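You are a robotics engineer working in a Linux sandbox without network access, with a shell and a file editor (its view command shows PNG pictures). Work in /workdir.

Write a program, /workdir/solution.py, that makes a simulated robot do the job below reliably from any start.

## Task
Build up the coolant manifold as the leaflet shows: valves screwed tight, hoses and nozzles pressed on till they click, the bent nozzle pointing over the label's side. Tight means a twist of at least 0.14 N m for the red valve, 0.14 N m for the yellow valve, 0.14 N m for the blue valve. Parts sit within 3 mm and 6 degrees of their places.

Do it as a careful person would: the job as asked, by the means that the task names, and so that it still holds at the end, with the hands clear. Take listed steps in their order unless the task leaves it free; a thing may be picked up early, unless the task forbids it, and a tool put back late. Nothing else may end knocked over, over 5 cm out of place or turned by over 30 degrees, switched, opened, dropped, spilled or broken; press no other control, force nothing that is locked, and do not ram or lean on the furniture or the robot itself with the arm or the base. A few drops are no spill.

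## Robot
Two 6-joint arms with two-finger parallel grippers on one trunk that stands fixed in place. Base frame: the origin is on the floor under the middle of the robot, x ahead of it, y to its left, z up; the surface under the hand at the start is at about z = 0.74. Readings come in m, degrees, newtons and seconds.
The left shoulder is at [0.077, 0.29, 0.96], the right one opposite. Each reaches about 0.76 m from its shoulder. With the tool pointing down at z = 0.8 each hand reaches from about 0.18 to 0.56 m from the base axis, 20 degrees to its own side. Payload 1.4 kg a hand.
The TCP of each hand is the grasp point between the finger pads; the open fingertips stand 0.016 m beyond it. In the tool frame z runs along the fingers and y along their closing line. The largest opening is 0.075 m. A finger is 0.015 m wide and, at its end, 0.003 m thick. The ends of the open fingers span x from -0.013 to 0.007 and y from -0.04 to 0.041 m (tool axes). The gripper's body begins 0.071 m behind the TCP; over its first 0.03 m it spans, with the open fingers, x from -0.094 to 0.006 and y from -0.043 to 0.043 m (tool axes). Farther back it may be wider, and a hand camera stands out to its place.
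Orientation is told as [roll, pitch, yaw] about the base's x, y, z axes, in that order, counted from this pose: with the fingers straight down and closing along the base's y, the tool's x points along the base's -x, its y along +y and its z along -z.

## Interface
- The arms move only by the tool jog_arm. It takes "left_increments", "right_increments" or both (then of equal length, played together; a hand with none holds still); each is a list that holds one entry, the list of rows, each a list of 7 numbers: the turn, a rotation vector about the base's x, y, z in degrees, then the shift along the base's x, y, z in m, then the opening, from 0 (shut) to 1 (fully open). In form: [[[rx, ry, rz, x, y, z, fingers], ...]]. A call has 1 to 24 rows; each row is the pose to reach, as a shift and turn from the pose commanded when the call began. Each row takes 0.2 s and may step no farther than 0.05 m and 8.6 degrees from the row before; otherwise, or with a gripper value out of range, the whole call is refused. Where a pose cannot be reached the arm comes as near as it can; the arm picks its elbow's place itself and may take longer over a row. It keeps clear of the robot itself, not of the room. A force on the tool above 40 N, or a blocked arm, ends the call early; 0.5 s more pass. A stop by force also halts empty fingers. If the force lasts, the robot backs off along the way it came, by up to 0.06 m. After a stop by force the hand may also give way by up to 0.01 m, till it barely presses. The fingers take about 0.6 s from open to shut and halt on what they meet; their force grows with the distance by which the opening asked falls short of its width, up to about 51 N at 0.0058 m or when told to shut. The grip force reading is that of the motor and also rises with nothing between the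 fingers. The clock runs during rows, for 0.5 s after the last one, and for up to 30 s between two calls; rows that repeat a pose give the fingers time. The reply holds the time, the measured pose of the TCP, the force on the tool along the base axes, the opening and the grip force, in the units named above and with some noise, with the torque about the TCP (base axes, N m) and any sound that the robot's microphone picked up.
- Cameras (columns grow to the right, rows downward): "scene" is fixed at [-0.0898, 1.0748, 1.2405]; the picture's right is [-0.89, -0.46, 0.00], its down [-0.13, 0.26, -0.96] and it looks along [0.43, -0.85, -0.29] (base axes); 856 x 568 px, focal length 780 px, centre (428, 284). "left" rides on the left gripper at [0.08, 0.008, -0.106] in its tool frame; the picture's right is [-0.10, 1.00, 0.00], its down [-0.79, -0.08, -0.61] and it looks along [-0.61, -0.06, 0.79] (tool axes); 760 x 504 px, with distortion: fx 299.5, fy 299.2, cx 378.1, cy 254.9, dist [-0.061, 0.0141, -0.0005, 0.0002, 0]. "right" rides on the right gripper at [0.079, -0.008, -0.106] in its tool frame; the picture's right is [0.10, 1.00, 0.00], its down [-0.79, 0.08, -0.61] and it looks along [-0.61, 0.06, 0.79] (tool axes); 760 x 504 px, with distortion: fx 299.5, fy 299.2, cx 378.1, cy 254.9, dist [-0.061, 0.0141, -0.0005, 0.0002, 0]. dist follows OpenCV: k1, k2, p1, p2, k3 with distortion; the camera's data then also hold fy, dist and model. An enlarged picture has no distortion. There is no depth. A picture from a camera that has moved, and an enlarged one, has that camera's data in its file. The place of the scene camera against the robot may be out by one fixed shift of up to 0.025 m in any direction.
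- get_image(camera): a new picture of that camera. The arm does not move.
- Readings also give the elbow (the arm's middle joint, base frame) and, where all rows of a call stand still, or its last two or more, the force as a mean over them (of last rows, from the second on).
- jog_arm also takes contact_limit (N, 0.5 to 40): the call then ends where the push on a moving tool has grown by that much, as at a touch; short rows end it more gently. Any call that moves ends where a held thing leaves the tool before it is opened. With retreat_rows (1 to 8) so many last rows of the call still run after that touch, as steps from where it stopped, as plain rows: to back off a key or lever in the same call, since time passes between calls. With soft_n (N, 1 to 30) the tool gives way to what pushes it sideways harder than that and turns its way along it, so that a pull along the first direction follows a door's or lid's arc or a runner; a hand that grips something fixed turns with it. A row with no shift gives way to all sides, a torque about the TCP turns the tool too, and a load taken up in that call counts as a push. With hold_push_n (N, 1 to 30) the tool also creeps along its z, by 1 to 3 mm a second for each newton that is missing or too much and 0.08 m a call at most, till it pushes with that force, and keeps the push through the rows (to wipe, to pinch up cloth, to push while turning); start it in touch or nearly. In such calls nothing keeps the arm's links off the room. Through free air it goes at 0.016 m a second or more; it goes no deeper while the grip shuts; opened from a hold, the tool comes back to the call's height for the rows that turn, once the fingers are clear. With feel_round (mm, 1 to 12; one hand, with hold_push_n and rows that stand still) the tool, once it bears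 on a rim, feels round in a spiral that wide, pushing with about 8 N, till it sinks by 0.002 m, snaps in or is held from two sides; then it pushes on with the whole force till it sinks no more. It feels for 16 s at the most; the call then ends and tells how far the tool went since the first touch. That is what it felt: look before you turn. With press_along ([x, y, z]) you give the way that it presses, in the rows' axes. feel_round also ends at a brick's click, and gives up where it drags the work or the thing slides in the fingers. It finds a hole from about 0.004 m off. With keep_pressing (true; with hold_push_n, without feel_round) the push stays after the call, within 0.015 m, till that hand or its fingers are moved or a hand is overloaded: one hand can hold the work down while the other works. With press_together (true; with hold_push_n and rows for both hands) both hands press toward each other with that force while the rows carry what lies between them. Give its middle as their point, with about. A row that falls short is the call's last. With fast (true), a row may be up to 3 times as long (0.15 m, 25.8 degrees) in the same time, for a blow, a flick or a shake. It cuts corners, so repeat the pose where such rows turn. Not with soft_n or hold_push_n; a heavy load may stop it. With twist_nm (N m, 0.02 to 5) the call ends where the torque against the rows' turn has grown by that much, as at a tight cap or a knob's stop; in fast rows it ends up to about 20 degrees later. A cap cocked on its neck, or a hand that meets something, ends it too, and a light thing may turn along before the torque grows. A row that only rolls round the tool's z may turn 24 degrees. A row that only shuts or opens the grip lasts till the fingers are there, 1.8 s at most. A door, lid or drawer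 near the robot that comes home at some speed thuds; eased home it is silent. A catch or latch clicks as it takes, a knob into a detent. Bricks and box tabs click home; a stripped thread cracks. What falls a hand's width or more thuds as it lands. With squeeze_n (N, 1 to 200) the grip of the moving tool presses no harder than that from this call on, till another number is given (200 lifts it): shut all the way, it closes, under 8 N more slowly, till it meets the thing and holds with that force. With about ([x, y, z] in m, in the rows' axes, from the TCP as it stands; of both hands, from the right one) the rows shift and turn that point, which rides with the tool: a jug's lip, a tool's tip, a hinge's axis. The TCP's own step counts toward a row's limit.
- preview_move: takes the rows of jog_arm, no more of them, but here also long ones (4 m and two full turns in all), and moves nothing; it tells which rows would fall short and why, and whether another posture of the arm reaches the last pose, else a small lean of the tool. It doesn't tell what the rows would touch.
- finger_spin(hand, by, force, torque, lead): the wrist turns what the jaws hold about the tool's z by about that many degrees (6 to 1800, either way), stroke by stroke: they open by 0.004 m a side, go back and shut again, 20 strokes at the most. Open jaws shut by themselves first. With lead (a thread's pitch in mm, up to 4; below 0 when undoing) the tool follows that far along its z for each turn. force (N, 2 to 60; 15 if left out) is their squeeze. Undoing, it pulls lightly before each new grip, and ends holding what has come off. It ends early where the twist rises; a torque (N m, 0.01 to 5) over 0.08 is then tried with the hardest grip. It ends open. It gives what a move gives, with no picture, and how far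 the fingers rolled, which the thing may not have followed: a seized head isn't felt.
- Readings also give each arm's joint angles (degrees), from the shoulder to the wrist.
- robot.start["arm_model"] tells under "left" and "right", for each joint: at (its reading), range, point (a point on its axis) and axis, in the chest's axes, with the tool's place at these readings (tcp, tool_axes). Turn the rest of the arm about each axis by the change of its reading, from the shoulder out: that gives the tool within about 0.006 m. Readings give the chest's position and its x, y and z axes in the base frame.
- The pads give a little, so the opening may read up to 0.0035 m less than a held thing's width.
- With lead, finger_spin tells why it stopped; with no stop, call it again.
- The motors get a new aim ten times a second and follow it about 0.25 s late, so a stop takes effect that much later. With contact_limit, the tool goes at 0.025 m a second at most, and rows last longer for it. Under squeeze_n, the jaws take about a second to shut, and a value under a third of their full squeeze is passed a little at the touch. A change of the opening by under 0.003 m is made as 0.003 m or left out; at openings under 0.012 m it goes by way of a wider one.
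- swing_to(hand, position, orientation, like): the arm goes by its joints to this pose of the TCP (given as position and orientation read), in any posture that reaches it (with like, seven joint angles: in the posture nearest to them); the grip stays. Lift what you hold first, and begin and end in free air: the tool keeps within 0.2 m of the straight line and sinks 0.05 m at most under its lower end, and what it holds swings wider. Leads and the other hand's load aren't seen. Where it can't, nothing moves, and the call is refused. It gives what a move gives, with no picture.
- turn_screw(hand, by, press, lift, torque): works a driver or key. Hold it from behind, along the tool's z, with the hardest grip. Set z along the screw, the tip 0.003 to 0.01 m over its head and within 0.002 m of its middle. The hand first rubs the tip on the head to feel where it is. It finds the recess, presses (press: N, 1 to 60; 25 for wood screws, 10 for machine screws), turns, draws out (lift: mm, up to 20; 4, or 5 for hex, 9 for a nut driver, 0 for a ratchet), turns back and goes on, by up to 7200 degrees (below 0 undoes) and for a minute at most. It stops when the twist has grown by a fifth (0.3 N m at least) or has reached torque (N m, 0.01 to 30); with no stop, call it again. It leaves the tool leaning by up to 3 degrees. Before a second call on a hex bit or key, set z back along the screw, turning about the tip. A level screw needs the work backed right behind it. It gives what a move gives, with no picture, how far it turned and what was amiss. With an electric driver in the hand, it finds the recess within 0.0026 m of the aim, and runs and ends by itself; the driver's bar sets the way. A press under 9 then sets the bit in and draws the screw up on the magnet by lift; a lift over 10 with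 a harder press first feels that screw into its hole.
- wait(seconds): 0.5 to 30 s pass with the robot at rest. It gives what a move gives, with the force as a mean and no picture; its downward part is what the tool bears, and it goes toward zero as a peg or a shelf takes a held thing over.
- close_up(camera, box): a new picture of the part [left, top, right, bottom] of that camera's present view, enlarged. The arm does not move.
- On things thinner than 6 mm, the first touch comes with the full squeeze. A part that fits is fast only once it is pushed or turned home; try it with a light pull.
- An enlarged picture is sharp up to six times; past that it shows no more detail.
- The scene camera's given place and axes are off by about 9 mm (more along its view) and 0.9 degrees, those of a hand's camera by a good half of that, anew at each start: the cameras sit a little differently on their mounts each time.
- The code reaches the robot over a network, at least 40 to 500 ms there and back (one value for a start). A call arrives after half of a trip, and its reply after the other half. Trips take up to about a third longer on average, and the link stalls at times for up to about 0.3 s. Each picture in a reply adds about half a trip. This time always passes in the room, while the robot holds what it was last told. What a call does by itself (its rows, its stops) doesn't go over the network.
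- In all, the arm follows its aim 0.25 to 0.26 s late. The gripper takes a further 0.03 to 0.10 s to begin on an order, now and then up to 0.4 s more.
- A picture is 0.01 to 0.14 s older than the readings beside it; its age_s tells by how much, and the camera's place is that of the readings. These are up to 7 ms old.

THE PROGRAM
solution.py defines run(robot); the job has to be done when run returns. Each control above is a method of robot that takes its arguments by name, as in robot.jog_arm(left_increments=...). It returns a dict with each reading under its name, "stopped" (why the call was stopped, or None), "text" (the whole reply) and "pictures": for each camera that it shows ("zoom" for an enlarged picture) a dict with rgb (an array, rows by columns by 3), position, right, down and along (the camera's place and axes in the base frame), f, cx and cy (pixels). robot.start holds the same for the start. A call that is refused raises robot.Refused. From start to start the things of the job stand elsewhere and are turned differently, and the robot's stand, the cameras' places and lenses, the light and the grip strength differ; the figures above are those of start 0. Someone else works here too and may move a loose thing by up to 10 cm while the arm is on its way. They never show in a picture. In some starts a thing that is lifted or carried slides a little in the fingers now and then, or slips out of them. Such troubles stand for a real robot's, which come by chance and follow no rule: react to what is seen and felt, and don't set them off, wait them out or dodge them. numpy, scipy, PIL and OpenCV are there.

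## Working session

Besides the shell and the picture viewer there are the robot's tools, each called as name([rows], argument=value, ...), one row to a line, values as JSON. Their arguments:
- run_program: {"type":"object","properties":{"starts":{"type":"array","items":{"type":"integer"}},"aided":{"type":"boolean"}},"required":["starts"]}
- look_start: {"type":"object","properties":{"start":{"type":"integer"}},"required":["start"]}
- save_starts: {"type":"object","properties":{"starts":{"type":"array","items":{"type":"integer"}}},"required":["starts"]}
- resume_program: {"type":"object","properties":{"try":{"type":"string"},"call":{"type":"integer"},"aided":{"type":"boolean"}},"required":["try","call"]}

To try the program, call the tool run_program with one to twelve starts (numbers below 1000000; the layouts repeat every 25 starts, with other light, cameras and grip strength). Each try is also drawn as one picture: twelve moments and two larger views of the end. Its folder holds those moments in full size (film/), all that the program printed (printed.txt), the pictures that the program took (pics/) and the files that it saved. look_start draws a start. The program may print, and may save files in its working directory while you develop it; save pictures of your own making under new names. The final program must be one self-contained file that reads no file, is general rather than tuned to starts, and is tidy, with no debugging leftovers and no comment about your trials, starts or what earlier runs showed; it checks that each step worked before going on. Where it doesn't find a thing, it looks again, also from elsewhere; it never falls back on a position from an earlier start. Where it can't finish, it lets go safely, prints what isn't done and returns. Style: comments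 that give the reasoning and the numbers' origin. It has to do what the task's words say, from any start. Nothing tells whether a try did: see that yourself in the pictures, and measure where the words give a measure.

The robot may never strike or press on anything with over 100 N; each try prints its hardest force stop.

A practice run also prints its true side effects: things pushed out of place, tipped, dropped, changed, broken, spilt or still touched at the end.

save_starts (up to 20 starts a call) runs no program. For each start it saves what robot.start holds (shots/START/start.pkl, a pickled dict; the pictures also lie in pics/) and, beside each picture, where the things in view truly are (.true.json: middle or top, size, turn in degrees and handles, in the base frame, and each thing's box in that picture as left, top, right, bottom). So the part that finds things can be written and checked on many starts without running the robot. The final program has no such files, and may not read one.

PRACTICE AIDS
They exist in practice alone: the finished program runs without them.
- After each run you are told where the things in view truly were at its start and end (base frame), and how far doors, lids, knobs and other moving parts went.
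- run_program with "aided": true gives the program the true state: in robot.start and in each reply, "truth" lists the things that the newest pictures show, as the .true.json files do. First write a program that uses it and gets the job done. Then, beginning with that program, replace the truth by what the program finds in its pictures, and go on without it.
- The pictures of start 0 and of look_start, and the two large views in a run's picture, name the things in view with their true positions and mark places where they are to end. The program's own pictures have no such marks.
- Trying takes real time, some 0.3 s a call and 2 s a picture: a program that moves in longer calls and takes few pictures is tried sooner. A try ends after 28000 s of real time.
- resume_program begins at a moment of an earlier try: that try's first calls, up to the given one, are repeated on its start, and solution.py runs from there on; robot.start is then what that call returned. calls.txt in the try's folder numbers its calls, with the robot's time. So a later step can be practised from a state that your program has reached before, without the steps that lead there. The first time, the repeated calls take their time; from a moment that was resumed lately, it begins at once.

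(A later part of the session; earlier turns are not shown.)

run_program(starts=[808,820,812,814,823,801])

```text
start 808: the program ran to its end; ended at 1972 s after 892 calls; force stops 0; side effects: coolant hose2 on the floor; picture: runs/072_start808/film.png
truly, at the start (base frame, m): red valve middle [0.585, 0.248, 0.753], turned -75.0 degrees; long jointed hose middle [0.558, -0.319, 0.798], turned -90.0 degrees; jet nozzle middle [0.374, -0.038, 0.748], turned 118.0 degrees; yellow valve middle [0.536, -0.035, 0.753], turned -119.0 degrees; short jointed hose middle [0.648, -0.366, 0.751], turned -121.0 degrees; fan nozzle middle [0.596, -0.124, 0.749], turned 51.0 degrees; blue valve middle [0.521, 0.086, 0.753], turned 134.0 degrees; medium jointed hose middle [0.45, -0.436, 0.751], turned 143.0 degrees; bent nozzle middle [0.407, -0.272, 0.749], turned -174.0 degrees; valve block middle [0.47, 0.23, 0.748], turned -90.0 degrees
truly, at the end (base frame, m): red valve middle [0.48, 0.045, 0.804], turned 111.0 degrees; long jointed hose middle [0.48, 0.045, 0.868], turned -109.0 degrees; jet nozzle middle [0.256, -0.041, 0.748], turned -101.0 degrees; yellow valve middle [0.48, -0.03, 0.804], turned -151.0 degrees; short jointed hose middle [0.48, -0.03, 0.852], turned -140.0 degrees; fan nozzle middle [0.321, -0.194, 0.749], turned -163.0 degrees; blue valve middle [0.48, -0.105, 0.804], turned 98.0 degrees; bent nozzle middle [0.407, -0.272, 0.749], turned -174.0 degrees; scrap tray middle [0.46, 0.46, 0.754], turned -90.0 degrees; valve block middle [0.47, 0.23, 0.748], turned -90.0 degrees; hose board middle [0.557, -0.259, 0.751], turned -90.0 degrees
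Trying again: the red valve was let go.
Trying again: the fingers do not get down to the red valve.
Trying again: the red valve is harder to take than it seemed.
Trying again: the yellow valve is not where it was.
Trying again: the yellow valve is not in the fingers.
Trying again: the yellow valve was let go.
Trying again: the yellow valve is not in the fingers.
Trying again: the yellow valve is not in the fingers.
Trying again: the blue valve was let go.
Trying again: the long hose was let go.
Trying again: the long hose is not in the fingers.
Trying again: the short hose was let go.
Trying again: the short hose is not in the fingers.
Trying again: the medium hose was let go.
Trying again: the medium hose is not in the fingers.
Trying again: the jet nozzle is not where it was.
Trying again: no hand can get at the medium hose.
Trying again: no hand can get at the medium hose.
Trying again: no hand can get at the medium hose.
Not done: the medium hose, the jet nozzle, the fan nozzle, the bent nozzle.

start 820: the program ran to its end; ended at 1899 s after 980 calls; force stops 0; side effects: none; picture: runs/072_start820/film.png
truly, at the start (base frame, m): red valve middle [0.491, 0.228, 0.753], turned 127.0 degrees; long jointed hose middle [0.554, -0.273, 0.798], turned -98.0 degrees; jet nozzle middle [0.481, -0.23, 0.748], turned 132.0 degrees; yellow valve middle [0.411, 0.07, 0.753], turned 125.0 degrees; short jointed hose middle [0.591, 0.044, 0.751], turned -114.0 degrees; fan nozzle middle [0.372, -0.058, 0.749], turned 68.0 degrees; blue valve middle [0.553, 0.274, 0.753], turned -33.0 degrees; medium jointed hose middle [0.619, -0.303, 0.751], turned -61.0 degrees; bent nozzle middle [0.41, -0.22, 0.749], turned -61.0 degrees; valve block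 middle [0.47, 0.33, 0.748], turned -90.0 degrees
truly, at the end (base frame, m): red valve middle [0.48, 0.145, 0.804], turned -27.0 degrees; long jointed hose middle [0.48, 0.145, 0.868], turned 39.0 degrees; jet nozzle middle [0.479, 0.154, 0.931], turned -144.0 degrees; yellow valve middle [0.48, 0.07, 0.804], turned -144.0 degrees; short jointed hose middle [0.48, 0.07, 0.852], turned 117.0 degrees; fan nozzle middle [0.372, -0.058, 0.749], turned 68.0 degrees; blue valve middle [0.48, -0.005, 0.804], turned -77.0 degrees; medium jointed hose middle [0.48, -0.005, 0.86], turned -40.0 degrees; bent nozzle middle [0.41, -0.22, 0.749], turned -61.0 degrees; valve block middle [0.468, 0.331, 0.748], turned -91.0 degrees; hose board middle [0.562, -0.214, 0.751], turned -99.0 degrees
Trying again: the red valve was let go.
Trying again: the yellow valve was let go.
Trying again: the blue valve was let go.
Trying again: the long hose was let go.
Trying again: the short hose is not where it was.
Trying again: the short hose was let go.
Trying again: the short hose is not in the fingers.
Trying again: the medium hose is not where it was.
Trying again: the medium hose was let go.
Trying again: the jet nozzle was let go.
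Trying again: the jet nozzle no longer stands on its seat.
Trying again: the jet nozzle no longer stands on its seat.
Trying again: the jet nozzle no longer stands on its seat.
Trying again: the jet nozzle no longer stands on its seat.
Trying again: the jet nozzle no longer stands on its seat.
Trying again: the jet nozzle no longer stands on its seat.
Trying again: the jet nozzle no longer stands on its seat.
Trying again: the jet nozzle no longer stands on its seat.
Trying again: the jet nozzle no longer stands on its seat.
Trying again: the jet nozzle no longer stands on its seat.
Trying again: the jet nozzle no longer stands on its seat.
Trying again: the jet nozzle no longer stands on its seat.
Trying again: the jet nozzle no longer stands on its seat.
Trying again: the jet nozzle no longer stands on its seat.
Not done: the jet nozzle, the fan nozzle, the bent nozzle.

start 812: the program ran to its end; ended at 1470 s after 684 calls; force stops 0; side effects: coolant hose2 on the floor; picture: runs/072_start812/film.png
truly, at the start (base frame, m): red valve middle [0.327, 0.057, 0.753], turned -28.0 degrees; long jointed hose middle [0.58, -0.36, 0.798], turned -90.0 degrees; jet nozzle middle [0.679, -0.255, 0.748], turned -26.0 degrees; yellow valve middle [0.608, 0.297, 0.753], turned 22.0 degrees; short jointed hose middle [0.444, 0.045, 0.751], turned 90.0 degrees; fan nozzle middle [0.511, -0.466, 0.749], turned 3.0 degrees; blue valve middle [0.589, 0.126, 0.753], turned 175.0 degrees; medium jointed hose middle [0.571, -0.016, 0.751], turned 13.0 degrees; bent nozzle middle [0.407, -0.148, 0.749], turned 178.0 degrees; valve block middle [0.47, 0.23, 0.748], turned -90.0 degrees; scrap tray middle [0.46, 0.46, 0.754], turned -90.0 degrees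; hose board middle [0.58, -0.3, 0.751], turned -90.0 degrees
truly, at the end (base frame, m): red valve middle [0.48, 0.045, 0.804], turned -130.0 degrees; long jointed hose middle [0.48, 0.045, 0.868], turned -155.0 degrees; jet nozzle middle [0.679, -0.255, 0.748], turned -26.0 degrees; yellow valve middle [0.48, -0.03, 0.804], turned 94.0 degrees; short jointed hose middle [0.48, -0.03, 0.852], turned -138.0 degrees; fan nozzle middle [0.511, -0.466, 0.749], turned 3.0 degrees; bent nozzle middle [0.407, -0.148, 0.749], turned 178.0 degrees; scrap tray middle [0.46, 0.46, 0.754], turned -90.0 degrees; cone head middle [0.44, 0.62, 0.784], turned -90.0 degrees; valve block middle [0.47, 0.23, 0.748], turned -90.0 degrees; rusty bearing middle [0.54, 0.63, 0.746], turned -90.0 degrees; hose board middle [0.581, -0.3, 0.751], turned -90.0 degrees
Trying again: the red valve was let go.
Trying again: the yellow valve was let go.
Trying again: the yellow valve is not in the fingers.
Trying again: the blue valve was let go.
Trying again: the long hose was let go.
Trying again: the long hose is not in the fingers.
Trying again: the short hose was let go.
Trying again: the medium hose was let go.
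Trying again: the medium hose is not where it was.
Trying again: no hand can get at the medium hose.
Trying again: no hand can get at the medium hose.
Trying again: no hand can get at the medium hose.
Not done: the medium hose, the jet nozzle, the fan nozzle, the bent nozzle.

start 814: the program ran to its end; ended at 2272 s after 971 calls; force stops 1, the hardest at 40 N; side effects: none; picture: runs/072_start814/film.png
truly, at the start (base frame, m): red valve middle [0.536, 0.202, 0.753], turned -151.0 degrees; long jointed hose middle [0.568, -0.304, 0.798], turned -87.0 degrees; jet nozzle middle [0.376, -0.16, 0.748], turned -147.0 degrees; yellow valve middle [0.552, 0.097, 0.753], turned -14.0 degrees; short jointed hose middle [0.621, -0.069, 0.751], turned -9.0 degrees; fan nozzle middle [0.431, -0.015, 0.749], turned 169.0 degrees; blue valve middle [0.37, 0.15, 0.753], turned -78.0 degrees; medium jointed hose middle [0.556, -0.421, 0.751], turned -12.0 degrees; bent nozzle middle [0.497, -0.197, 0.749], turned 48.0 degrees; valve block middle [0.47, 0.23, 0.748], turned -90.0 degrees; scrap tray middle [0.46, 0.46, 0.754], turned -90.0 degrees; hose board middle [0.565, -0.244, 0.751], turned -87.0 degrees
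truly, at the end (base frame, m): red valve middle [0.48, 0.045, 0.804], turned 25.0 degrees; long jointed hose middle [0.48, 0.045, 0.868], turned 101.0 degrees; jet nozzle middle [0.48, 0.045, 0.924], turned -37.0 degrees; yellow valve middle [0.48, -0.03, 0.804], turned -162.0 degrees; short jointed hose middle [0.48, -0.03, 0.852], turned 44.0 degrees; fan nozzle middle [0.48, -0.03, 0.891], turned -89.0 degrees; blue valve middle [0.48, -0.105, 0.804], turned -18.0 degrees; medium jointed hose middle [0.48, -0.105, 0.86], turned 30.0 degrees; bent nozzle middle [0.475, -0.105, 0.905], turned -91.0 degrees; scrap tray middle [0.46, 0.46, 0.754], turned -90.0 degrees; valve block middle [0.47, 0.231, 0.748], turned -90.0 degrees; hose board middle [0.565, -0.244, 0.751], turned -87.0 degrees
Trying again: the red valve was let go.
Trying again: the yellow valve was let go.
Trying again: the blue valve was let go.
Trying again: the long hose was let go.
Trying again: the long hose is not in the fingers.
Trying again: the short hose was let go.
Trying again: the medium hose was let go.
Trying again: the jet nozzle was let go.
Trying again: the fingers missed the jet nozzle.
Trying again: the fingers missed the jet nozzle.
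Trying again: the fan nozzle was let go.
Trying again: the bent nozzle lies otherwise than it seemed to.
Trying again: no hand can get at the bent nozzle.
Trying again: the bent nozzle was let go.
Trying again: the bent nozzle is not in the fingers.
All nine parts are fitted and checked.

start 823: the program ran to its end; ended at 1226 s after 469 calls; force stops 0; side effects: none; picture: runs/072_start823/film.png
truly, at the start (base frame, m): red valve middle [0.429, 0.174, 0.753], turned -73.0 degrees; long jointed hose middle [0.678, -0.088, 0.798], turned -107.0 degrees; jet nozzle middle [0.729, -0.234, 0.748], turned -63.0 degrees; yellow valve middle [0.565, 0.092, 0.753], turned -56.0 degrees; short jointed hose middle [0.553, 0.031, 0.751], turned -116.0 degrees; fan nozzle middle [0.372, -0.128, 0.749], turned -171.0 degrees; blue valve middle [0.325, 0.12, 0.753], turned -175.0 degrees; medium jointed hose middle [0.431, 0.087, 0.751], turned 71.0 degrees; bent nozzle middle [0.346, 0.026, 0.749], turned -86.0 degrees; valve block middle [0.47, 0.43, 0.748], turned -90.0 degrees
truly, at the end (base frame, m): red valve middle [0.48, 0.245, 0.804], turned -45.0 degrees; long jointed hose middle [0.503, 0.225, 0.787], turned -80.0 degrees; jet nozzle middle [0.729, -0.234, 0.748], turned -63.0 degrees; yellow valve middle [0.48, 0.17, 0.804], turned -129.0 degrees; short jointed hose middle [0.553, 0.031, 0.751], turned -116.0 degrees; fan nozzle middle [0.344, -0.142, 0.749], turned -135.0 degrees; blue valve middle [0.48, 0.095, 0.804], turned 170.0 degrees; medium jointed hose middle [0.393, 0.1, 0.751], turned -19.0 degrees; bent nozzle middle [0.346, 0.026, 0.749], turned -86.0 degrees; valve block middle [0.47, 0.43, 0.748], turned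 -90.0 degrees; scrap tray middle [0.46, 0.66, 0.754], turned -90.0 degrees
Trying again: the red valve was let go.
Trying again: the yellow valve was let go.
Trying again: the blue valve was let go.
Trying again: the long hose was let go.
Trying again: the long hose lies otherwise than it seemed to.
Trying again: the medium hose is not where it was.
Trying again: no hand can get at the long hose.
Trying again: the long hose lies otherwise than it seemed to.
Trying again: no hand can get at the long hose.
Trying again: the long hose lies otherwise than it seemed to.
Trying again: no hand can get at the long hose.
Not done: the long hose, the short hose, the medium hose, the jet nozzle, the fan nozzle, the bent nozzle.

start 801: the program ran to its end; ended at 1939 s after 974 calls; force stops 0; side effects: none; picture: runs/072_start801/film.png
truly, at the start (base frame, m): red valve middle [0.38, -0.048, 0.753], turned -149.0 degrees; long jointed hose middle [0.586, -0.424, 0.798], turned -97.0 degrees; jet nozzle middle [0.378, -0.147, 0.748], turned 92.0 degrees; yellow valve middle [0.616, 0.014, 0.753], turned 125.0 degrees; short jointed hose middle [0.555, -0.273, 0.755], turned -130.0 degrees; fan nozzle middle [0.39, -0.329, 0.749], turned -64.0 degrees; blue valve middle [0.437, 0.022, 0.753], turned -101.0 degrees; medium jointed hose middle [0.604, -0.204, 0.751], turned 153.0 degrees; bent nozzle middle [0.681, -0.457, 0.749], turned 130.0 degrees; hose board middle [0.593, -0.365, 0.751], turned -97.0 degrees; valve block middle [0.52, 0.18, 0.748], turned -90.0 degrees
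truly, at the end (base frame, m): red valve middle [0.53, -0.005, 0.804], turned 147.0 degrees; long jointed hose middle [0.53, -0.005, 0.868], turned 36.0 degrees; jet nozzle middle [0.53, -0.005, 0.924], turned 166.0 degrees; yellow valve middle [0.53, -0.08, 0.804], turned 137.0 degrees; short jointed hose middle [0.53, -0.08, 0.852], turned -139.0 degrees; fan nozzle middle [0.53, -0.08, 0.891], turned -90.0 degrees; blue valve middle [0.53, -0.155, 0.804], turned 142.0 degrees; medium jointed hose middle [0.53, -0.155, 0.86], turned -133.0 degrees; bent nozzle middle [0.525, -0.155, 0.905], turned -90.0 degrees; scrap tray middle [0.51, 0.41, 0.754], turned -90.0 degrees; hose board middle [0.592, -0.365, 0.751], turned -98.0 degrees; valve block middle [0.52, 0.18, 0.748], turned -90.0 degrees
Trying again: the red valve was let go.
Trying again: the yellow valve was let go.
Trying again: the yellow valve is not in the fingers.
Trying again: the blue valve is not where it was.
Trying again: the blue valve was let go.
Trying again: the long hose was let go.
Trying again: the long hose is not where it was.
Trying again: the short hose was let go.
Trying again: the medium hose was let go.
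Trying again: the jet nozzle was let go.
Trying again: the fan nozzle is not in the fingers.
Trying again: the fan nozzle was let go.
Trying again: the bent nozzle is not in the fingers.
Trying again: the bent nozzle was let go.
All nine parts are fitted and checked.
```

```bash
cd /workdir/runs; for s in 808 812; do echo == $s; grep -n -A28 "LET GO medium" 072_start$s/out.txt | cut -c1-210; done; echo == 823; grep -A30 "LET GO long" 072_start823/out.txt | cut -c1-210; echo == 820; grep -A16 "LET GO jet" 072_start820/out.txt | cut -c1-210
```

```text
== 808
471:[766 1684s] LET GO medium hose [ -45.58 -185.32  116.  ]
472-[766 1684s] TROUBLE the medium hose was let go
473-[770 1689s] found medium hose [ 356.9  -180.27  751.53] [ -83.2    34.38 -104.47] [  0.82   0.86 407.72] tilt 91
474-[770 1689s] next medium hose 22.5 15
475-[770 1689s] aside medium hose 2.2 0.7
476-[775 1709s] doubt [0.58 0.89 1.  ]
477-[775 1709s] sight medium hose True [0.58 0.89 1.  ] [2.  2.2 0.7] tilt 90 z 752.2
478-[775 1709s] pick medium hose left cost 2.0 gap 0.036 slant -6 lean 50 skew 0 q [-51.  56.  79.  16.  28.  31.]
479-[777 1714s]   down [-0.3 -0.3  1.5]  [ 0.2 -0.4  1.2]
480-[778 1716s]   down [-3.1  1.8 -3.7]  [-0.5  0.3  1. ]
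481-[780 1718s]   down [ 0.1 -0.1 -0.5]  [0.  0.8 0.8]
482-[781 1720s]   shut 0.0208 0.022 [-0.  -0.2 -0.8] [-0.1  1.4  4.6]
483-[782 1722s] lay medium hose [ 270.   -320.    751.82] heading 105 q [-70.  70.  51.  19.   7.  -0.]
484-[783 1732s] travel missed [-0.75 -0.03  1.2  -0.27 -0.3  -0.34] [0.  1.  1.1]
485-[788 1739s]   laid [ 1.1 -3.   8.2] [-0.4 -0.7  0.5]
486-[791 1743s] next medium hose 2.6 27
487-[796 1758s] sight medium hose True [0.78 0.9  1.  ] [-0.1 -5.7  2. ] tilt 90 z 753.0
488-[796 1758s] pick medium hose right cost 2.8 gap 0.036 slant 0 lean 55 skew 0 q [ 24.  31. 149.   7.  35. -79.]
489-[798 1762s]   down [-1.5 -1.1  0.5]  [ 0.3 -0.2  0.3]
490-[799 1763s]   down [-0.2  0.2 -0.1]  [ 0.2 -1.1  0.5]
491-[800 1765s]   down [-0.9 -0.  -0.2]  [-0.7  0.5  0.3]
492-[801 1766s]   shut 0.0213 0.022 [-0.8 -0.1 -0.2] [-0.9 -0.3  0.8]
493-[803 1769s] held medium hose 0.92 [ 0.4 -0.   0.2  1.2  1.6  0. ] gap 0.0213
494-[803 1769s] put medium hose [0.29] [20.]
495-[804 1772s] STOP stopped in row 11 (right hand): the held thing left the tool; the commanded pose is now the measured one [ 25.  -3. 131.  46.  28. -57.]
496-[804 1772s] TROUBLE the medium hose is not in the fingers
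497-[814 1794s] travel missed [-0.56  0.07  0.    2.71 -0.12 -0.17] [-3.2  0.8 -3.2]
498-[823 1810s] found medium hose [466.2  -84.92 779.94] [ 142.52  210.43 -135.35] [ 0.72  0.73 87.97] tilt 173
499-[823 1810s] next medium hose None 15
== 812
358:[634 1360s] LET GO medium hose [ -7.45 -80.88 159.3 ]
359-[634 1360s] TROUBLE the medium hose was let go
360-[655 1401s] found medium hose [463.6  651.81 775.96] [   3.81  760.19 -123.34] [ 0.97  0.76 93.78] tilt 29
361-[655 1401s] next medium hose 1.0 15
362-[657 1409s] doubt [-0.58  0.13  0.87]
363-[657 1409s] sight medium hose False [-0.58  0.13  0.87] [  9.8 -12.1  -0.5] tilt 27 z 775.4
364-[657 1409s] TROUBLE the medium hose is not where it was
365-[661 1417s] found medium hose [653.88 820.02 752.12] [190.28 168.2  -23.84] [  0.51   0.77 134.03] tilt 87
366-[661 1417s] next medium hose None 15
367-[661 1417s] TROUBLE no hand can get at the medium hose
368-[675 1452s] travel missed [ 0.84 -0.38  0.86 -0.35  0.07  0.25] [-2.8 -1.8 -2. ]
369-[678 1454s] found medium hose [763.63 239.85 752.32] [ 109.75 -580.17    0.2 ] [  0.99   0.73 115.87] tilt 91
370-[678 1454s] next medium hose None 15
371-[678 1454s] TROUBLE no hand can get at the medium hose
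372-[683 1465s] found medium hose [763.68 241.15 752.3 ] [ 0.05  1.31 -0.02] [  0.98   0.75 238.25] tilt 91
373-[683 1465s] next medium hose None 15
374-[683 1465s] TROUBLE no hand can get at the medium hose
375-[684 1470s] Traceback (most recent call last):
376-  File "solution.py", line 2853, in run
377-    try: go(Rec(robot))
378-         ~~^^^^^^^^^^^^
379-  File "<string>", line 16, in go
380-  File "solution.py", line 2735, in build
381-    self.fit_part(kind)
382-    ~~~~~~~~~~~~~^^^^^^
383-  File "solution.py", line 2718, in fit_part
384-    raise Trouble('the %s could not be fitted' % kind.name)
385-devsol.Trouble: the medium hose could not be fitted
386-
== 823
[434 1033s] LET GO long hose [ 17.56  58.61 205.9 ]
[434 1033s] TROUBLE the long hose was let go
[441 1050s] found long hose [525.76 233.2  750.5 ] [  27.76    9.33 -195.4 ] [  0.9    0.72 189.81] tilt 90
[441 1050s] next long hose 36.3 15
[441 1050s] aside long hose 18.6 27.0
[442 1085s] travel missed [ 0.57  0.14  0.25 -1.68 -0.6  -0.55] [ 0.1 -0.3  0.7]
[445 1088s] doubt [-0.16  0.17  0.63]
[445 1088s] sight long hose True [0.93 0.56 0.59] [-18.3 -12.5   6.2] tilt 26 z 756.7
[445 1088s] TROUBLE the long hose lies otherwise than it seemed to
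[445 1088s] next long hose None 15
[445 1088s] aside medium hose 1.6 3.8
[448 1116s] doubt [-0.96  0.07  0.66]
[448 1116s] sight medium hose False [-0.96  0.07  0.66] [22.1  5.7 -0.4] tilt 90 z 749.7
[448 1116s] TROUBLE the medium hose is not where it was
[452 1127s] found medium hose [392.6   98.34 750.92] [-37.32  15.22   0.84] [  0.78   0.75 427.5 ] tilt 89
[452 1127s] next long hose None 15
[452 1127s] TROUBLE no hand can get at the long hose
[455 1145s] travel missed [ 1.03 -0.26  0.61 -1.45 -0.13  0.91] [2.1 0.5 2. ]
[458 1148s] found long hose [519.89 224.94 751.3 ] [12.42  4.21 -5.45] [  0.77   0.71 180.63] tilt 91
[458 1148s] next long hose None 15
[458 1148s] aside long hose 15.6 32.8
[460 1174s] doubt [0.05 0.23 0.56]
[460 1174s] sight long hose True [0.94 0.63 0.72] [-12.3   7.6   3.8] tilt 154 z 755.1
[460 1174s] TROUBLE the long hose lies otherwise than it seemed to
[460 1174s] next long hose None 15
[460 1174s] TROUBLE no hand can get at the long hose
[464 1185s] found long hose [522.07 228.35 750.61] [14.52 -4.17 -4.48] [  0.81   0.7  169.88] tilt 90
[464 1185s] next long hose None 15
[464 1185s] aside long hose 14.8 29.6
[465 1209s] travel missed [ 0.69 -0.19  0.8  -1.64 -0.38 -0.13] [-0.4 -0.1 -0.2]
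[468 1212s] doubt [-0.2   0.12  0.53]
== 820
[669 1370s] LET GO jet nozzle [ -6.52  69.1  228.98]
[669 1370s] TROUBLE the jet nozzle was let go
[677 1387s] travel missed [ 0.87  0.56 -1.72  0.58  0.4   0.58] [-1.1  0.8 -0.4]
[691 1406s] found jet nozzle [467.16 141.89 932.02] [  7.14   8.55 -36.96] [  0.82   0.89 155.09] tilt 7
[691 1406s] above jet nozzle left 15.0 -20.0 -105.0 60.0
[694 1414s]   seat 0.87 [ 3.5  7.4  3.   0.1 -0.1  0.3]
[694 1414s] gauge failed 0.15602836879432624 0.2810654
[694 1414s] TROUBLE the jet nozzle no longer stands on its seat
[713 1443s] found jet nozzle [467.32 141.92 932.2 ] [0.16 0.04 0.18] [  0.82   0.89 152.13] tilt 7
[713 1443s] above jet nozzle left 15.0 -20.0 -105.0 60.0
[716 1451s]   seat 0.86 [ 4.   7.7  3.5  0.  -0.1  0.4]
[716 1451s] gauge failed 0.14788732394366197 0.27620807
[716 1451s] TROUBLE the jet nozzle no longer stands on its seat
[731 1475s] found jet nozzle [466.3  141.32 930.51] [-1.02 -0.61 -1.69] [  0.79   0.79 101.18] tilt 10
[731 1475s] above jet nozzle left 15.0 -20.0 -105.0 60.0
[734 1483s]   seat 0.85 [ 2.9  6.2  2.7  0.1 -0.1  0.1]
[734 1483s] gauge failed 0.14285714285714285 0.2829529
```

```bash
cd /workdir/runs; grep -h -A1 -E "LET GO|not in the fingers" 072_*/out.txt | grep -E "LET GO" | wc -l; for r in 072_*; do echo $r; grep -E "LET GO|found |STOP stopped in" $r/out.txt | cut -c1-150 | sed 's/the commanded pose.*//'; done
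```

```text
41
072_start801
[60 123s] LET GO red valve [-90.57  71.9  151.42]
[64 129s] found red valve [ 347.4  -111.28  751.95] [ -78.74 -105.24 -139.47] [  0.7    0.97 295.8 ] tilt 96
[178 380s] LET GO yellow valve [-69.1  125.3  238.55]
[182 387s] found yellow valve [596.08 285.01 752.44] [ 148.47  237.65 -226.11] [  0.76   0.93 322.25] tilt 100
[205 430s] STOP stopped in row 7 (left hand): the held thing left the tool; 
[212 442s] found yellow valve [367.1  176.65 752.05] [-14.12 -51.51 -68.35] [  0.84   0.95 511.46] tilt 99
[311 664s] found blue valve [ 255.   -128.24  750.93] [-168.68 -152.3     0.19] [  0.75   0.96 413.01] tilt 96
[322 689s] LET GO blue valve [-35.9  -70.83 118.32]
[327 701s] found blue valve [365.35  -3.09 752.39] [-115.45  145.67 -105.93] [  0.71   0.94 467.15] tilt 98
[426 919s] STOP stopped in row 6 (right hand): the held thing left the tool; 
[428 921s] LET GO long hose [  70.06 -179.94  128.72]
[434 928s] found long hose [ 458.6  -366.48  752.07] [-128.17 -108.61 -116.65] [  0.83   0.95 613.25] tilt 89
[456 988s] found long hose [ 216.49 -373.3   753.7 ] [-52.25 -92.11   2.7 ] [  0.9    0.96 663.94] tilt 91
[524 1110s] LET GO short hose [ -7.25  -3.84 164.89]
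[528 1116s] found short hose [517.7  -78.22 850.79] [  8.25   3.56 -54.1 ] [  0.81   0.95 296.88] tilt 0
[572 1201s] LET GO medium hose [-128.32 -109.56  152.34]
[576 1208s] found medium hose [ 454.65 -152.22  749.96] [  66.26   35.27 -142.38] [  0.91   0.74 414.59] tilt 89
[651 1352s] LET GO jet nozzle [ -7.3   81.24 222.25]
[655 1357s] found jet nozzle [454.27 -60.3  747.64] [ -55.14  -63.61 -214.61] [  0.84   1.   257.6 ] tilt 104
[711 1466s] STOP stopped in row 5 (right hand): the held thing left the tool; 
[716 1473s] found fan nozzle [ 360.21 -265.43  748.42] [-14.22  57.06 -70.13] [  0.89   1.   350.04] tilt 103
[742 1526s] LET GO fan nozzle [-50.2  -78.98 271.82]
[748 1533s] found fan nozzle [ 253.01 -160.34  748.59] [-213.5    -3.43 -263.23] [  0.91   1.   384.15] tilt 104
[822 1673s] STOP stopped in row 7 (right hand): the held thing left the tool; 
[829 1684s] found bent nozzle [ 687.44 -414.31  748.89] [127.6  -30.22 -80.01] [  0.89   0.93 310.75] tilt 100
[867 1757s] LET GO bent nozzle [ -16.81 -160.88  214.24]
[871 1762s] found bent nozzle [ 520.79 -510.99  749.02] [  20.9  -272.19 -205.23] [  0.91   0.97 302.54] tilt 99
072_start808
[102 228s] LET GO red valve [ -6.74  77.19 130.34]
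[106 234s] found red valve [649.42 -32.99 752.31] [ 170.49  -80.85 -118.04] [  0.63   0.85 298.63] tilt 99
[242 558s] found yellow valve [ 529.82 -100.82  752.98] [ -9.93 -65.82   0.39] [  0.77   0.87 254.56] tilt 95
[252 582s] STOP stopped in row 4 (right hand): the held thing left the tool; 
[261 594s] found yellow valve [ 553.37 -111.16  753.53] [  34.75  -24.66 -100.16] [  0.78   0.92 321.35] tilt 95
[287 653s] LET GO yellow valve [-85.48   3.71 166.9 ]
[291 658s] found yellow valve [398.73  22.31 751.07] [  -1.47   47.93 -155.82] [  0.69   0.94 463.01] tilt 98
[321 721s] STOP stopped in row 9 (right hand): the held thing left the tool; 
[326 729s] found yellow valve [422.1  -30.03 752.39] [  73.2     5.65 -115.68] [  0.83   0.91 466.  ] tilt 98
[356 797s] STOP stopped in row 17 (right hand): the held thing left the tool; 
[363 810s] found yellow valve [448.07 136.28 751.36] [  -7.33  126.5  -177.58] [  0.84   0.98 436.65] tilt 99
[469 1055s] LET GO blue valve [ 19.04 -42.96 165.82]
[478 1072s] found blue valve [ 703.94 -185.61  752.58] [ 199.23 -113.32 -153.23] [  0.68   0.82 289.43] tilt 93
[579 1314s] LET GO long hose [ 10.18  52.76 171.45]
[584 1326s] found long hose [576.41  19.33 751.88] [  80.56   -4.11 -159.56] [  0.75   0.85 471.55] tilt 91
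[611 1391s] STOP stopped in row 5 (left hand): the held thing left the tool; 
[616 1400s] found long hose [334.83  71.71 751.36] [ 14.64   1.58 -66.65] [  0.76   0.7  295.32] tilt 89
[680 1520s] LET GO short hose [-25.29 -79.14 157.6 ]
[684 1526s] found short hose [ 450.63 -299.11  750.31] [  -9.76 -190.64 -147.28] [  0.73   0.74 285.67] tilt 91
[693 1545s] STOP stopped in row 5 (right hand): the held thing left the tool; 
[698 1555s] found short hose [ 457.5  -299.83  751.21] [ 10.42   6.4  -69.65] [  0.81   0.75 244.23] tilt 91
[766 1684s] LET GO medium hose [ -45.58 -185.32  116.  ]
[770 1689s] found medium hose [ 356.9  -180.27  751.53] [ -83.2    34.38 -104.47] [  0.82   0.86 407.72] tilt 91
[804 1772s] STOP stopped in row 11 (right hand): the held thing left the tool; 
[823 1810s] found medium hose [466.2  -84.92 779.94] [ 142.52  210.43 -135.35] [ 0.72  0.73 87.97] tilt 173
[831 1833s] found jet nozzle [420.35 -76.16 747.96] [ 40.6 -39.2   0.5] [  0.89   0.99 348.05] tilt 103
[869 1923s] found medium hose [468.18 -82.47 775.94] [ 1.99  2.45 -4.  ] [ 0.74  0.72 93.6 ] tilt 173
[891 1967s] found medium hose [468.   -83.09 775.95] [-0.18 -0.63  0.  ] [ 0.75  0.7  87.85] tilt 173
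072_start812
[80 172s] LET GO red valve [-87.31  45.01 134.39]
[84 178s] found red valve [353.61 -10.3  752.71] [ -26.31  -27.81 -121.68] [  0.68   0.88 411.44] tilt 100
[199 443s] LET GO yellow valve [-12.87 131.02 178.03]
[203 448s] found yellow valve [611.97 220.75 753.26] [ 157.61  117.22 -164.76] [  0.74   0.81 207.5 ] tilt 93
[211 464s] STOP stopped in row 9 (left hand): the held thing left the tool; 
[218 473s] found yellow valve [557.56 193.59 752.98] [-48.61 -19.47 -60.47] [  0.75   0.87 306.21] tilt 97
[332 718s] LET GO blue valve [-59.98  18.89 162.47]
[336 724s] found blue valve [393.38  56.95 751.44] [ -13.88   65.55 -151.02] [  0.75   0.96 465.51] tilt 98
[436 954s] LET GO long hose [ 59.56 -29.71 144.55]
[442 964s] found long hose [486.39 -44.28 749.87] [ -40.4    12.91 -134.69] [  0.84   0.92 272.77] tilt 88
[478 1071s] STOP stopped in row 12 (right hand): the held thing left the tool; 
[483 1079s] found long hose [ 490.49 -189.46  750.84] [  19.17  -15.5  -164.2 ] [  0.93   0.84 617.37] tilt 91
[563 1246s] LET GO short hose [-16.    -1.86 155.02]
[567 1252s] found short hose [393.53 -73.86 751.71] [ -57.71  -44.51 -143.31] [  0.94   0.87 487.02] tilt 90
[634 1360s] LET GO medium hose [ -7.45 -80.88 159.3 ]
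[655 1401s] found medium hose [463.6  651.81 775.96] [   3.81  760.19 -123.34] [ 0.97  0.76 93.78] tilt 29
[661 1417s] found medium hose [653.88 820.02 752.12] [190.28 168.2  -23.84] [  0.51   0.77 134.03] tilt 87
[678 1454s] found medium hose [763.63 239.85 752.32] [ 109.75 -580.17    0.2 ] [  0.99   0.73 115.87] tilt 91
[683 1465s] found medium hose [763.68 241.15 752.3 ] [ 0.05  1.31 -0.02] [  0.98   0.75 238.25] tilt 91
072_start814
[99 239s] LET GO red valve [  1.96 201.66 131.37]
[103 246s] found red valve [537.55 172.01 753.02] [  67.22    1.68 -118.35] [  0.67   0.91 361.13] tilt 95
[220 542s] LET GO yellow valve [-65.11  15.35 110.85]
[224 550s] found yellow valve [376.3  118.33 750.93] [-26.97 134.3  -99.92] [  0.79   0.92 376.87] tilt 99
[324 801s] LET GO blue valve [-13.6  -57.16 145.7 ]
[329 813s] found blue valve [312.18 -12.29 751.9 ] [-142.6    76.19 -133.8 ] [  0.73   0.94 344.07] tilt 99
[425 1067s] LET GO long hose [ -3.57  76.59 176.33]
[430 1080s] found long hose [525.55  62.79 750.17] [  60.74   17.53 -166.16] [  0.79   0.79 292.95] tilt 89
[435 1102s] STOP stopped in row 3 (left hand): the force on the tool passed its limit at 40 N (the readings are from after the stop); the commanded po
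[459 1163s] STOP stopped in row 16 (left hand): the held thing left the tool; 
[464 1171s] found long hose [358.25 136.83 750.8 ] [ -77.07   89.59 -164.05] [  0.84   0.72 357.78] tilt 91
[535 1322s] LET GO short hose [ -6.65  -5.73 164.9 ]
[539 1330s] found short hose [468.52 -31.38 850.04] [  6.8    5.67 -54.86] [  0.86   0.98 245.43] tilt 0
[579 1417s] LET GO medium hose [  -7.15 -185.7   134.64]
[583 1424s] found medium hose [ 472.35 -205.5   751.07] [  11.12   11.52 -123.57] [  0.89   0.82 533.88] tilt 90
[672 1624s] LET GO jet nozzle [-20.88  -0.89 244.52]
[676 1631s] found jet nozzle [ 595.41 -222.39  748.1 ] [ 147.92 -190.17 -236.41] [  0.78   0.96 186.83] tilt 104
[771 1839s] LET GO fan nozzle [-46.52  44.27 452.35]
[775 1850s] found fan nozzle [373.16  37.21 748.34] [ -48.69   24.26 -444.01] [  0.78   1.   457.1 ] tilt 105
[834 1982s] found bent nozzle [ 448.86 -172.11  750.11] [ 4.14 10.13 -8.1 ] [  0.96   1.   377.07] tilt 93
[865 2054s] LET GO bent nozzle [-14.57 -94.07 226.94]
[869 2062s] found bent nozzle [ 637.44 -360.95  749.17] [ 183.64 -235.56 -217.78] [  0.88   0.85 187.55] tilt 100
[904 2137s] STOP stopped in row 17 (right hand): the held thing left the tool; 
[909 2147s] found bent nozzle [ 508.71 -375.2   749.43] [  36.92 -244.75 -197.35] [  0.91   0.92 260.46] tilt 99
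072_start820
[75 157s] LET GO red valve [-13.19  80.24 125.53]
[79 162s] found red valve [348.8  200.19 751.78] [-104.55   55.71 -113.75] [  0.73   0.94 369.25] tilt 98
[181 382s] LET GO yellow valve [ -6.63   7.6  125.48]
[196 411s] found yellow valve [477.78  22.55 781.28] [ 17.86 -49.28 -84.2 ] [  0.65   0.94 435.38] tilt 86
[307 651s] LET GO blue valve [ 20.05  17.82 222.95]
[311 655s] found blue valve [583.02 218.63 752.3 ] [  96.42  136.58 -210.65] [  0.57   0.81 158.54] tilt 99
[411 878s] LET GO long hose [ 14.52  46.82 170.26]
[416 891s] found long hose [609.55 125.73 748.63] [ 128.48   14.67 -161.63] [  0.76   0.83 432.62] tilt 93
[478 1006s] found short hose [527.16  27.14 751.05] [-46.83  -7.68   1.79] [  0.71   1.   318.8 ] tilt 90
[508 1079s] LET GO short hose [-21.88 -97.77 168.96]
[512 1085s] found short hose [276.67 157.9  751.49] [-167.99  191.43 -157.48] [  0.69   0.9  265.5 ] tilt 88
[521 1113s] STOP stopped in row 10 (left hand): the held thing left the tool; 
[526 1122s] found short hose [276.95 150.72 752.58] [  6.38 -40.08 -60.7 ] [  0.82   0.94 477.64] tilt 90
[578 1205s] found medium hose [ 711.12 -284.37  749.67] [111.31  23.27  -1.34] [  0.75   0.88 352.12] tilt 88
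[613 1277s] LET GO medium hose [-12.66 -98.27 154.02]
[617 1284s] found medium hose [ 393.43 -103.2   751.63] [ -60.46  -69.16 -142.39] [  0.91   0.83 554.61] tilt 90
[669 1370s] LET GO jet nozzle [ -6.52  69.1  228.98]
[691 1406s] found jet nozzle [467.16 141.89 932.02] [  7.14   8.55 -36.96] [  0.82   0.89 155.09] tilt 7
[713 1443s] found jet nozzle [467.32 141.92 932.2 ] [0.16 0.04 0.18] [  0.82   0.89 152.13] tilt 7
[731 1475s] found jet nozzle [466.3  141.32 930.51] [-1.02 -0.61 -1.69] [  0.79   0.79 101.18] tilt 10
[755 1514s] found jet nozzle [467.45 141.87 932.09] [1.15 0.55 1.58] [  0.82   0.89 153.36] tilt 7
[781 1555s] found jet nozzle [467.29 142.07 932.36] [-0.16  0.2   0.27] [  0.82   0.88 150.52] tilt 7
[803 1592s] found jet nozzle [468.03 142.04 932.51] [ 0.74 -0.03  0.15] [  0.78   0.86 145.84] tilt 7
[825 1630s] found jet nozzle [467.01 142.09 932.24] [-1.01  0.05 -0.26] [  0.81   0.87 150.36] tilt 7
[843 1662s] found jet nozzle [466.48 141.41 930.8 ] [-0.53 -0.68 -1.45] [  0.81   0.8  108.27] tilt 11
[861 1693s] found jet nozzle [466.49 141.32 930.63] [ 0.   -0.08 -0.17] [  0.82   0.84 115.51] tilt 11
[881 1727s] found jet nozzle [466.59 141.21 930.75] [ 0.1  -0.12  0.12] [  0.83   0.81 109.71] tilt 11
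[899 1758s] found jet nozzle [465.96 142.   931.13] [-0.63  0.79  0.37] [  0.81   0.82 112.56] tilt 11
[921 1795s] found jet nozzle [467.94 141.42 931.72] [ 1.98 -0.57  0.59] [  0.79   0.88 154.26] tilt 7
[941 1829s] found jet nozzle [466.68 142.13 932.12] [-1.26  0.71  0.41] [  0.81   0.83 120.19] tilt 11
[959 1861s] found jet nozzle [465.59 142.09 930.8 ] [-1.09 -0.04 -1.32] [  0.81   0.8  106.94] tilt 11
[979 1895s] found jet nozzle [466.42 141.42 930.75] [ 0.83 -0.68 -0.05] [ 0.81  0.76 93.93] tilt 10
072_start823
[68 160s] LET GO red valve [ -9.41  74.17 130.89]
[72 167s] found red valve [546.   303.31 752.41] [  74.98   63.88 -118.48] [  0.72   0.87 373.14] tilt 100
[226 510s] LET GO yellow valve [ -91.68 -164.13  116.02]
[231 522s] found yellow valve [ 369.34 -110.64  750.95] [ -19.41 -111.77 -105.07] [  0.84   0.91 440.85] tilt 94
[327 761s] LET GO blue valve [-48.4  -90.67 140.86]
[331 768s] found blue valve [591.14 135.46 752.73] [ 159.11   60.87 -128.13] [  0.6    0.84 204.88] tilt 95
[434 1033s] LET GO long hose [ 17.56  58.61 205.9 ]
[441 1050s] found long hose [525.76 233.2  750.5 ] [  27.76    9.33 -195.4 ] [  0.9    0.72 189.81] tilt 90
[452 1127s] found medium hose [392.6   98.34 750.92] [-37.32  15.22   0.84] [  0.78   0.75 427.5 ] tilt 89
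[458 1148s] found long hose [519.89 224.94 751.3 ] [12.42  4.21 -5.45] [  0.77   0.71 180.63] tilt 91
[464 1185s] found long hose [522.07 228.35 750.61] [14.52 -4.17 -4.48] [  0.81   0.7  169.88] tilt 90
```

```bash
cd /workdir/dev; ls; wc -l kin.py vis.py shapes.py core.py calib.py parts.py world.py plan.py job.py hands.py dbg.py; cat b.sh; ls ../runs | tail -20
```

```text
arm0.py
b.sh
both.sh
calib.py
ck.py
colstat.py
core.py
dbg.py
dry.py
e1.py
e10.py
e11.py
e2.py
e3.py
e4.py
e5.py
e6.py
e7.py
e8.py
e9.py
err.pkl
errfit.py
errfit2.py
errfit3.py
exp_base.py
f.sh
final.py
hands.py
job.py
kin.py
last.sh
lay.py
manfit.py
mk.py
mock.py
mont.py
off.py
old
parts.py
plan.py
prof.py
putstat.py
rect.py
resume.txt
shapefit.py
shapes.py
sightstat.py
stock.py
top.py
topmap.py
vis.py
world.py
x1.py
x10.py
x11.py
x12.py
x13.py
x14.py
x2.py
x3.py
x4.py
x5.py
x6.py
x7.py
x8.py
x9.py
y1.py
y2.py
y3.py
y4.py
y5.py
y6.py
y7.py
   178 kin.py
   239 vis.py
    67 shapes.py
   338 core.py
   133 calib.py
   273 parts.py
   225 world.py
   407 plan.py
   403 job.py
   522 hands.py
    68 dbg.py
  2853 total
#!/bin/bash
python3 /workdir/dev/mk.py kin vis shapes core calib parts world plan job hands dbg "$@" && python3 -m py_compile /workdir/solution.py && echo built
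068_start814
068_start819
068_start822
068_start823
069_start812
070_start800
070_start801
070_start804
070_start805
070_start808
070_start820
070_start837
070_start848
071_start820
072_start801
072_start808
072_start812
072_start814
072_start820
072_start823
```

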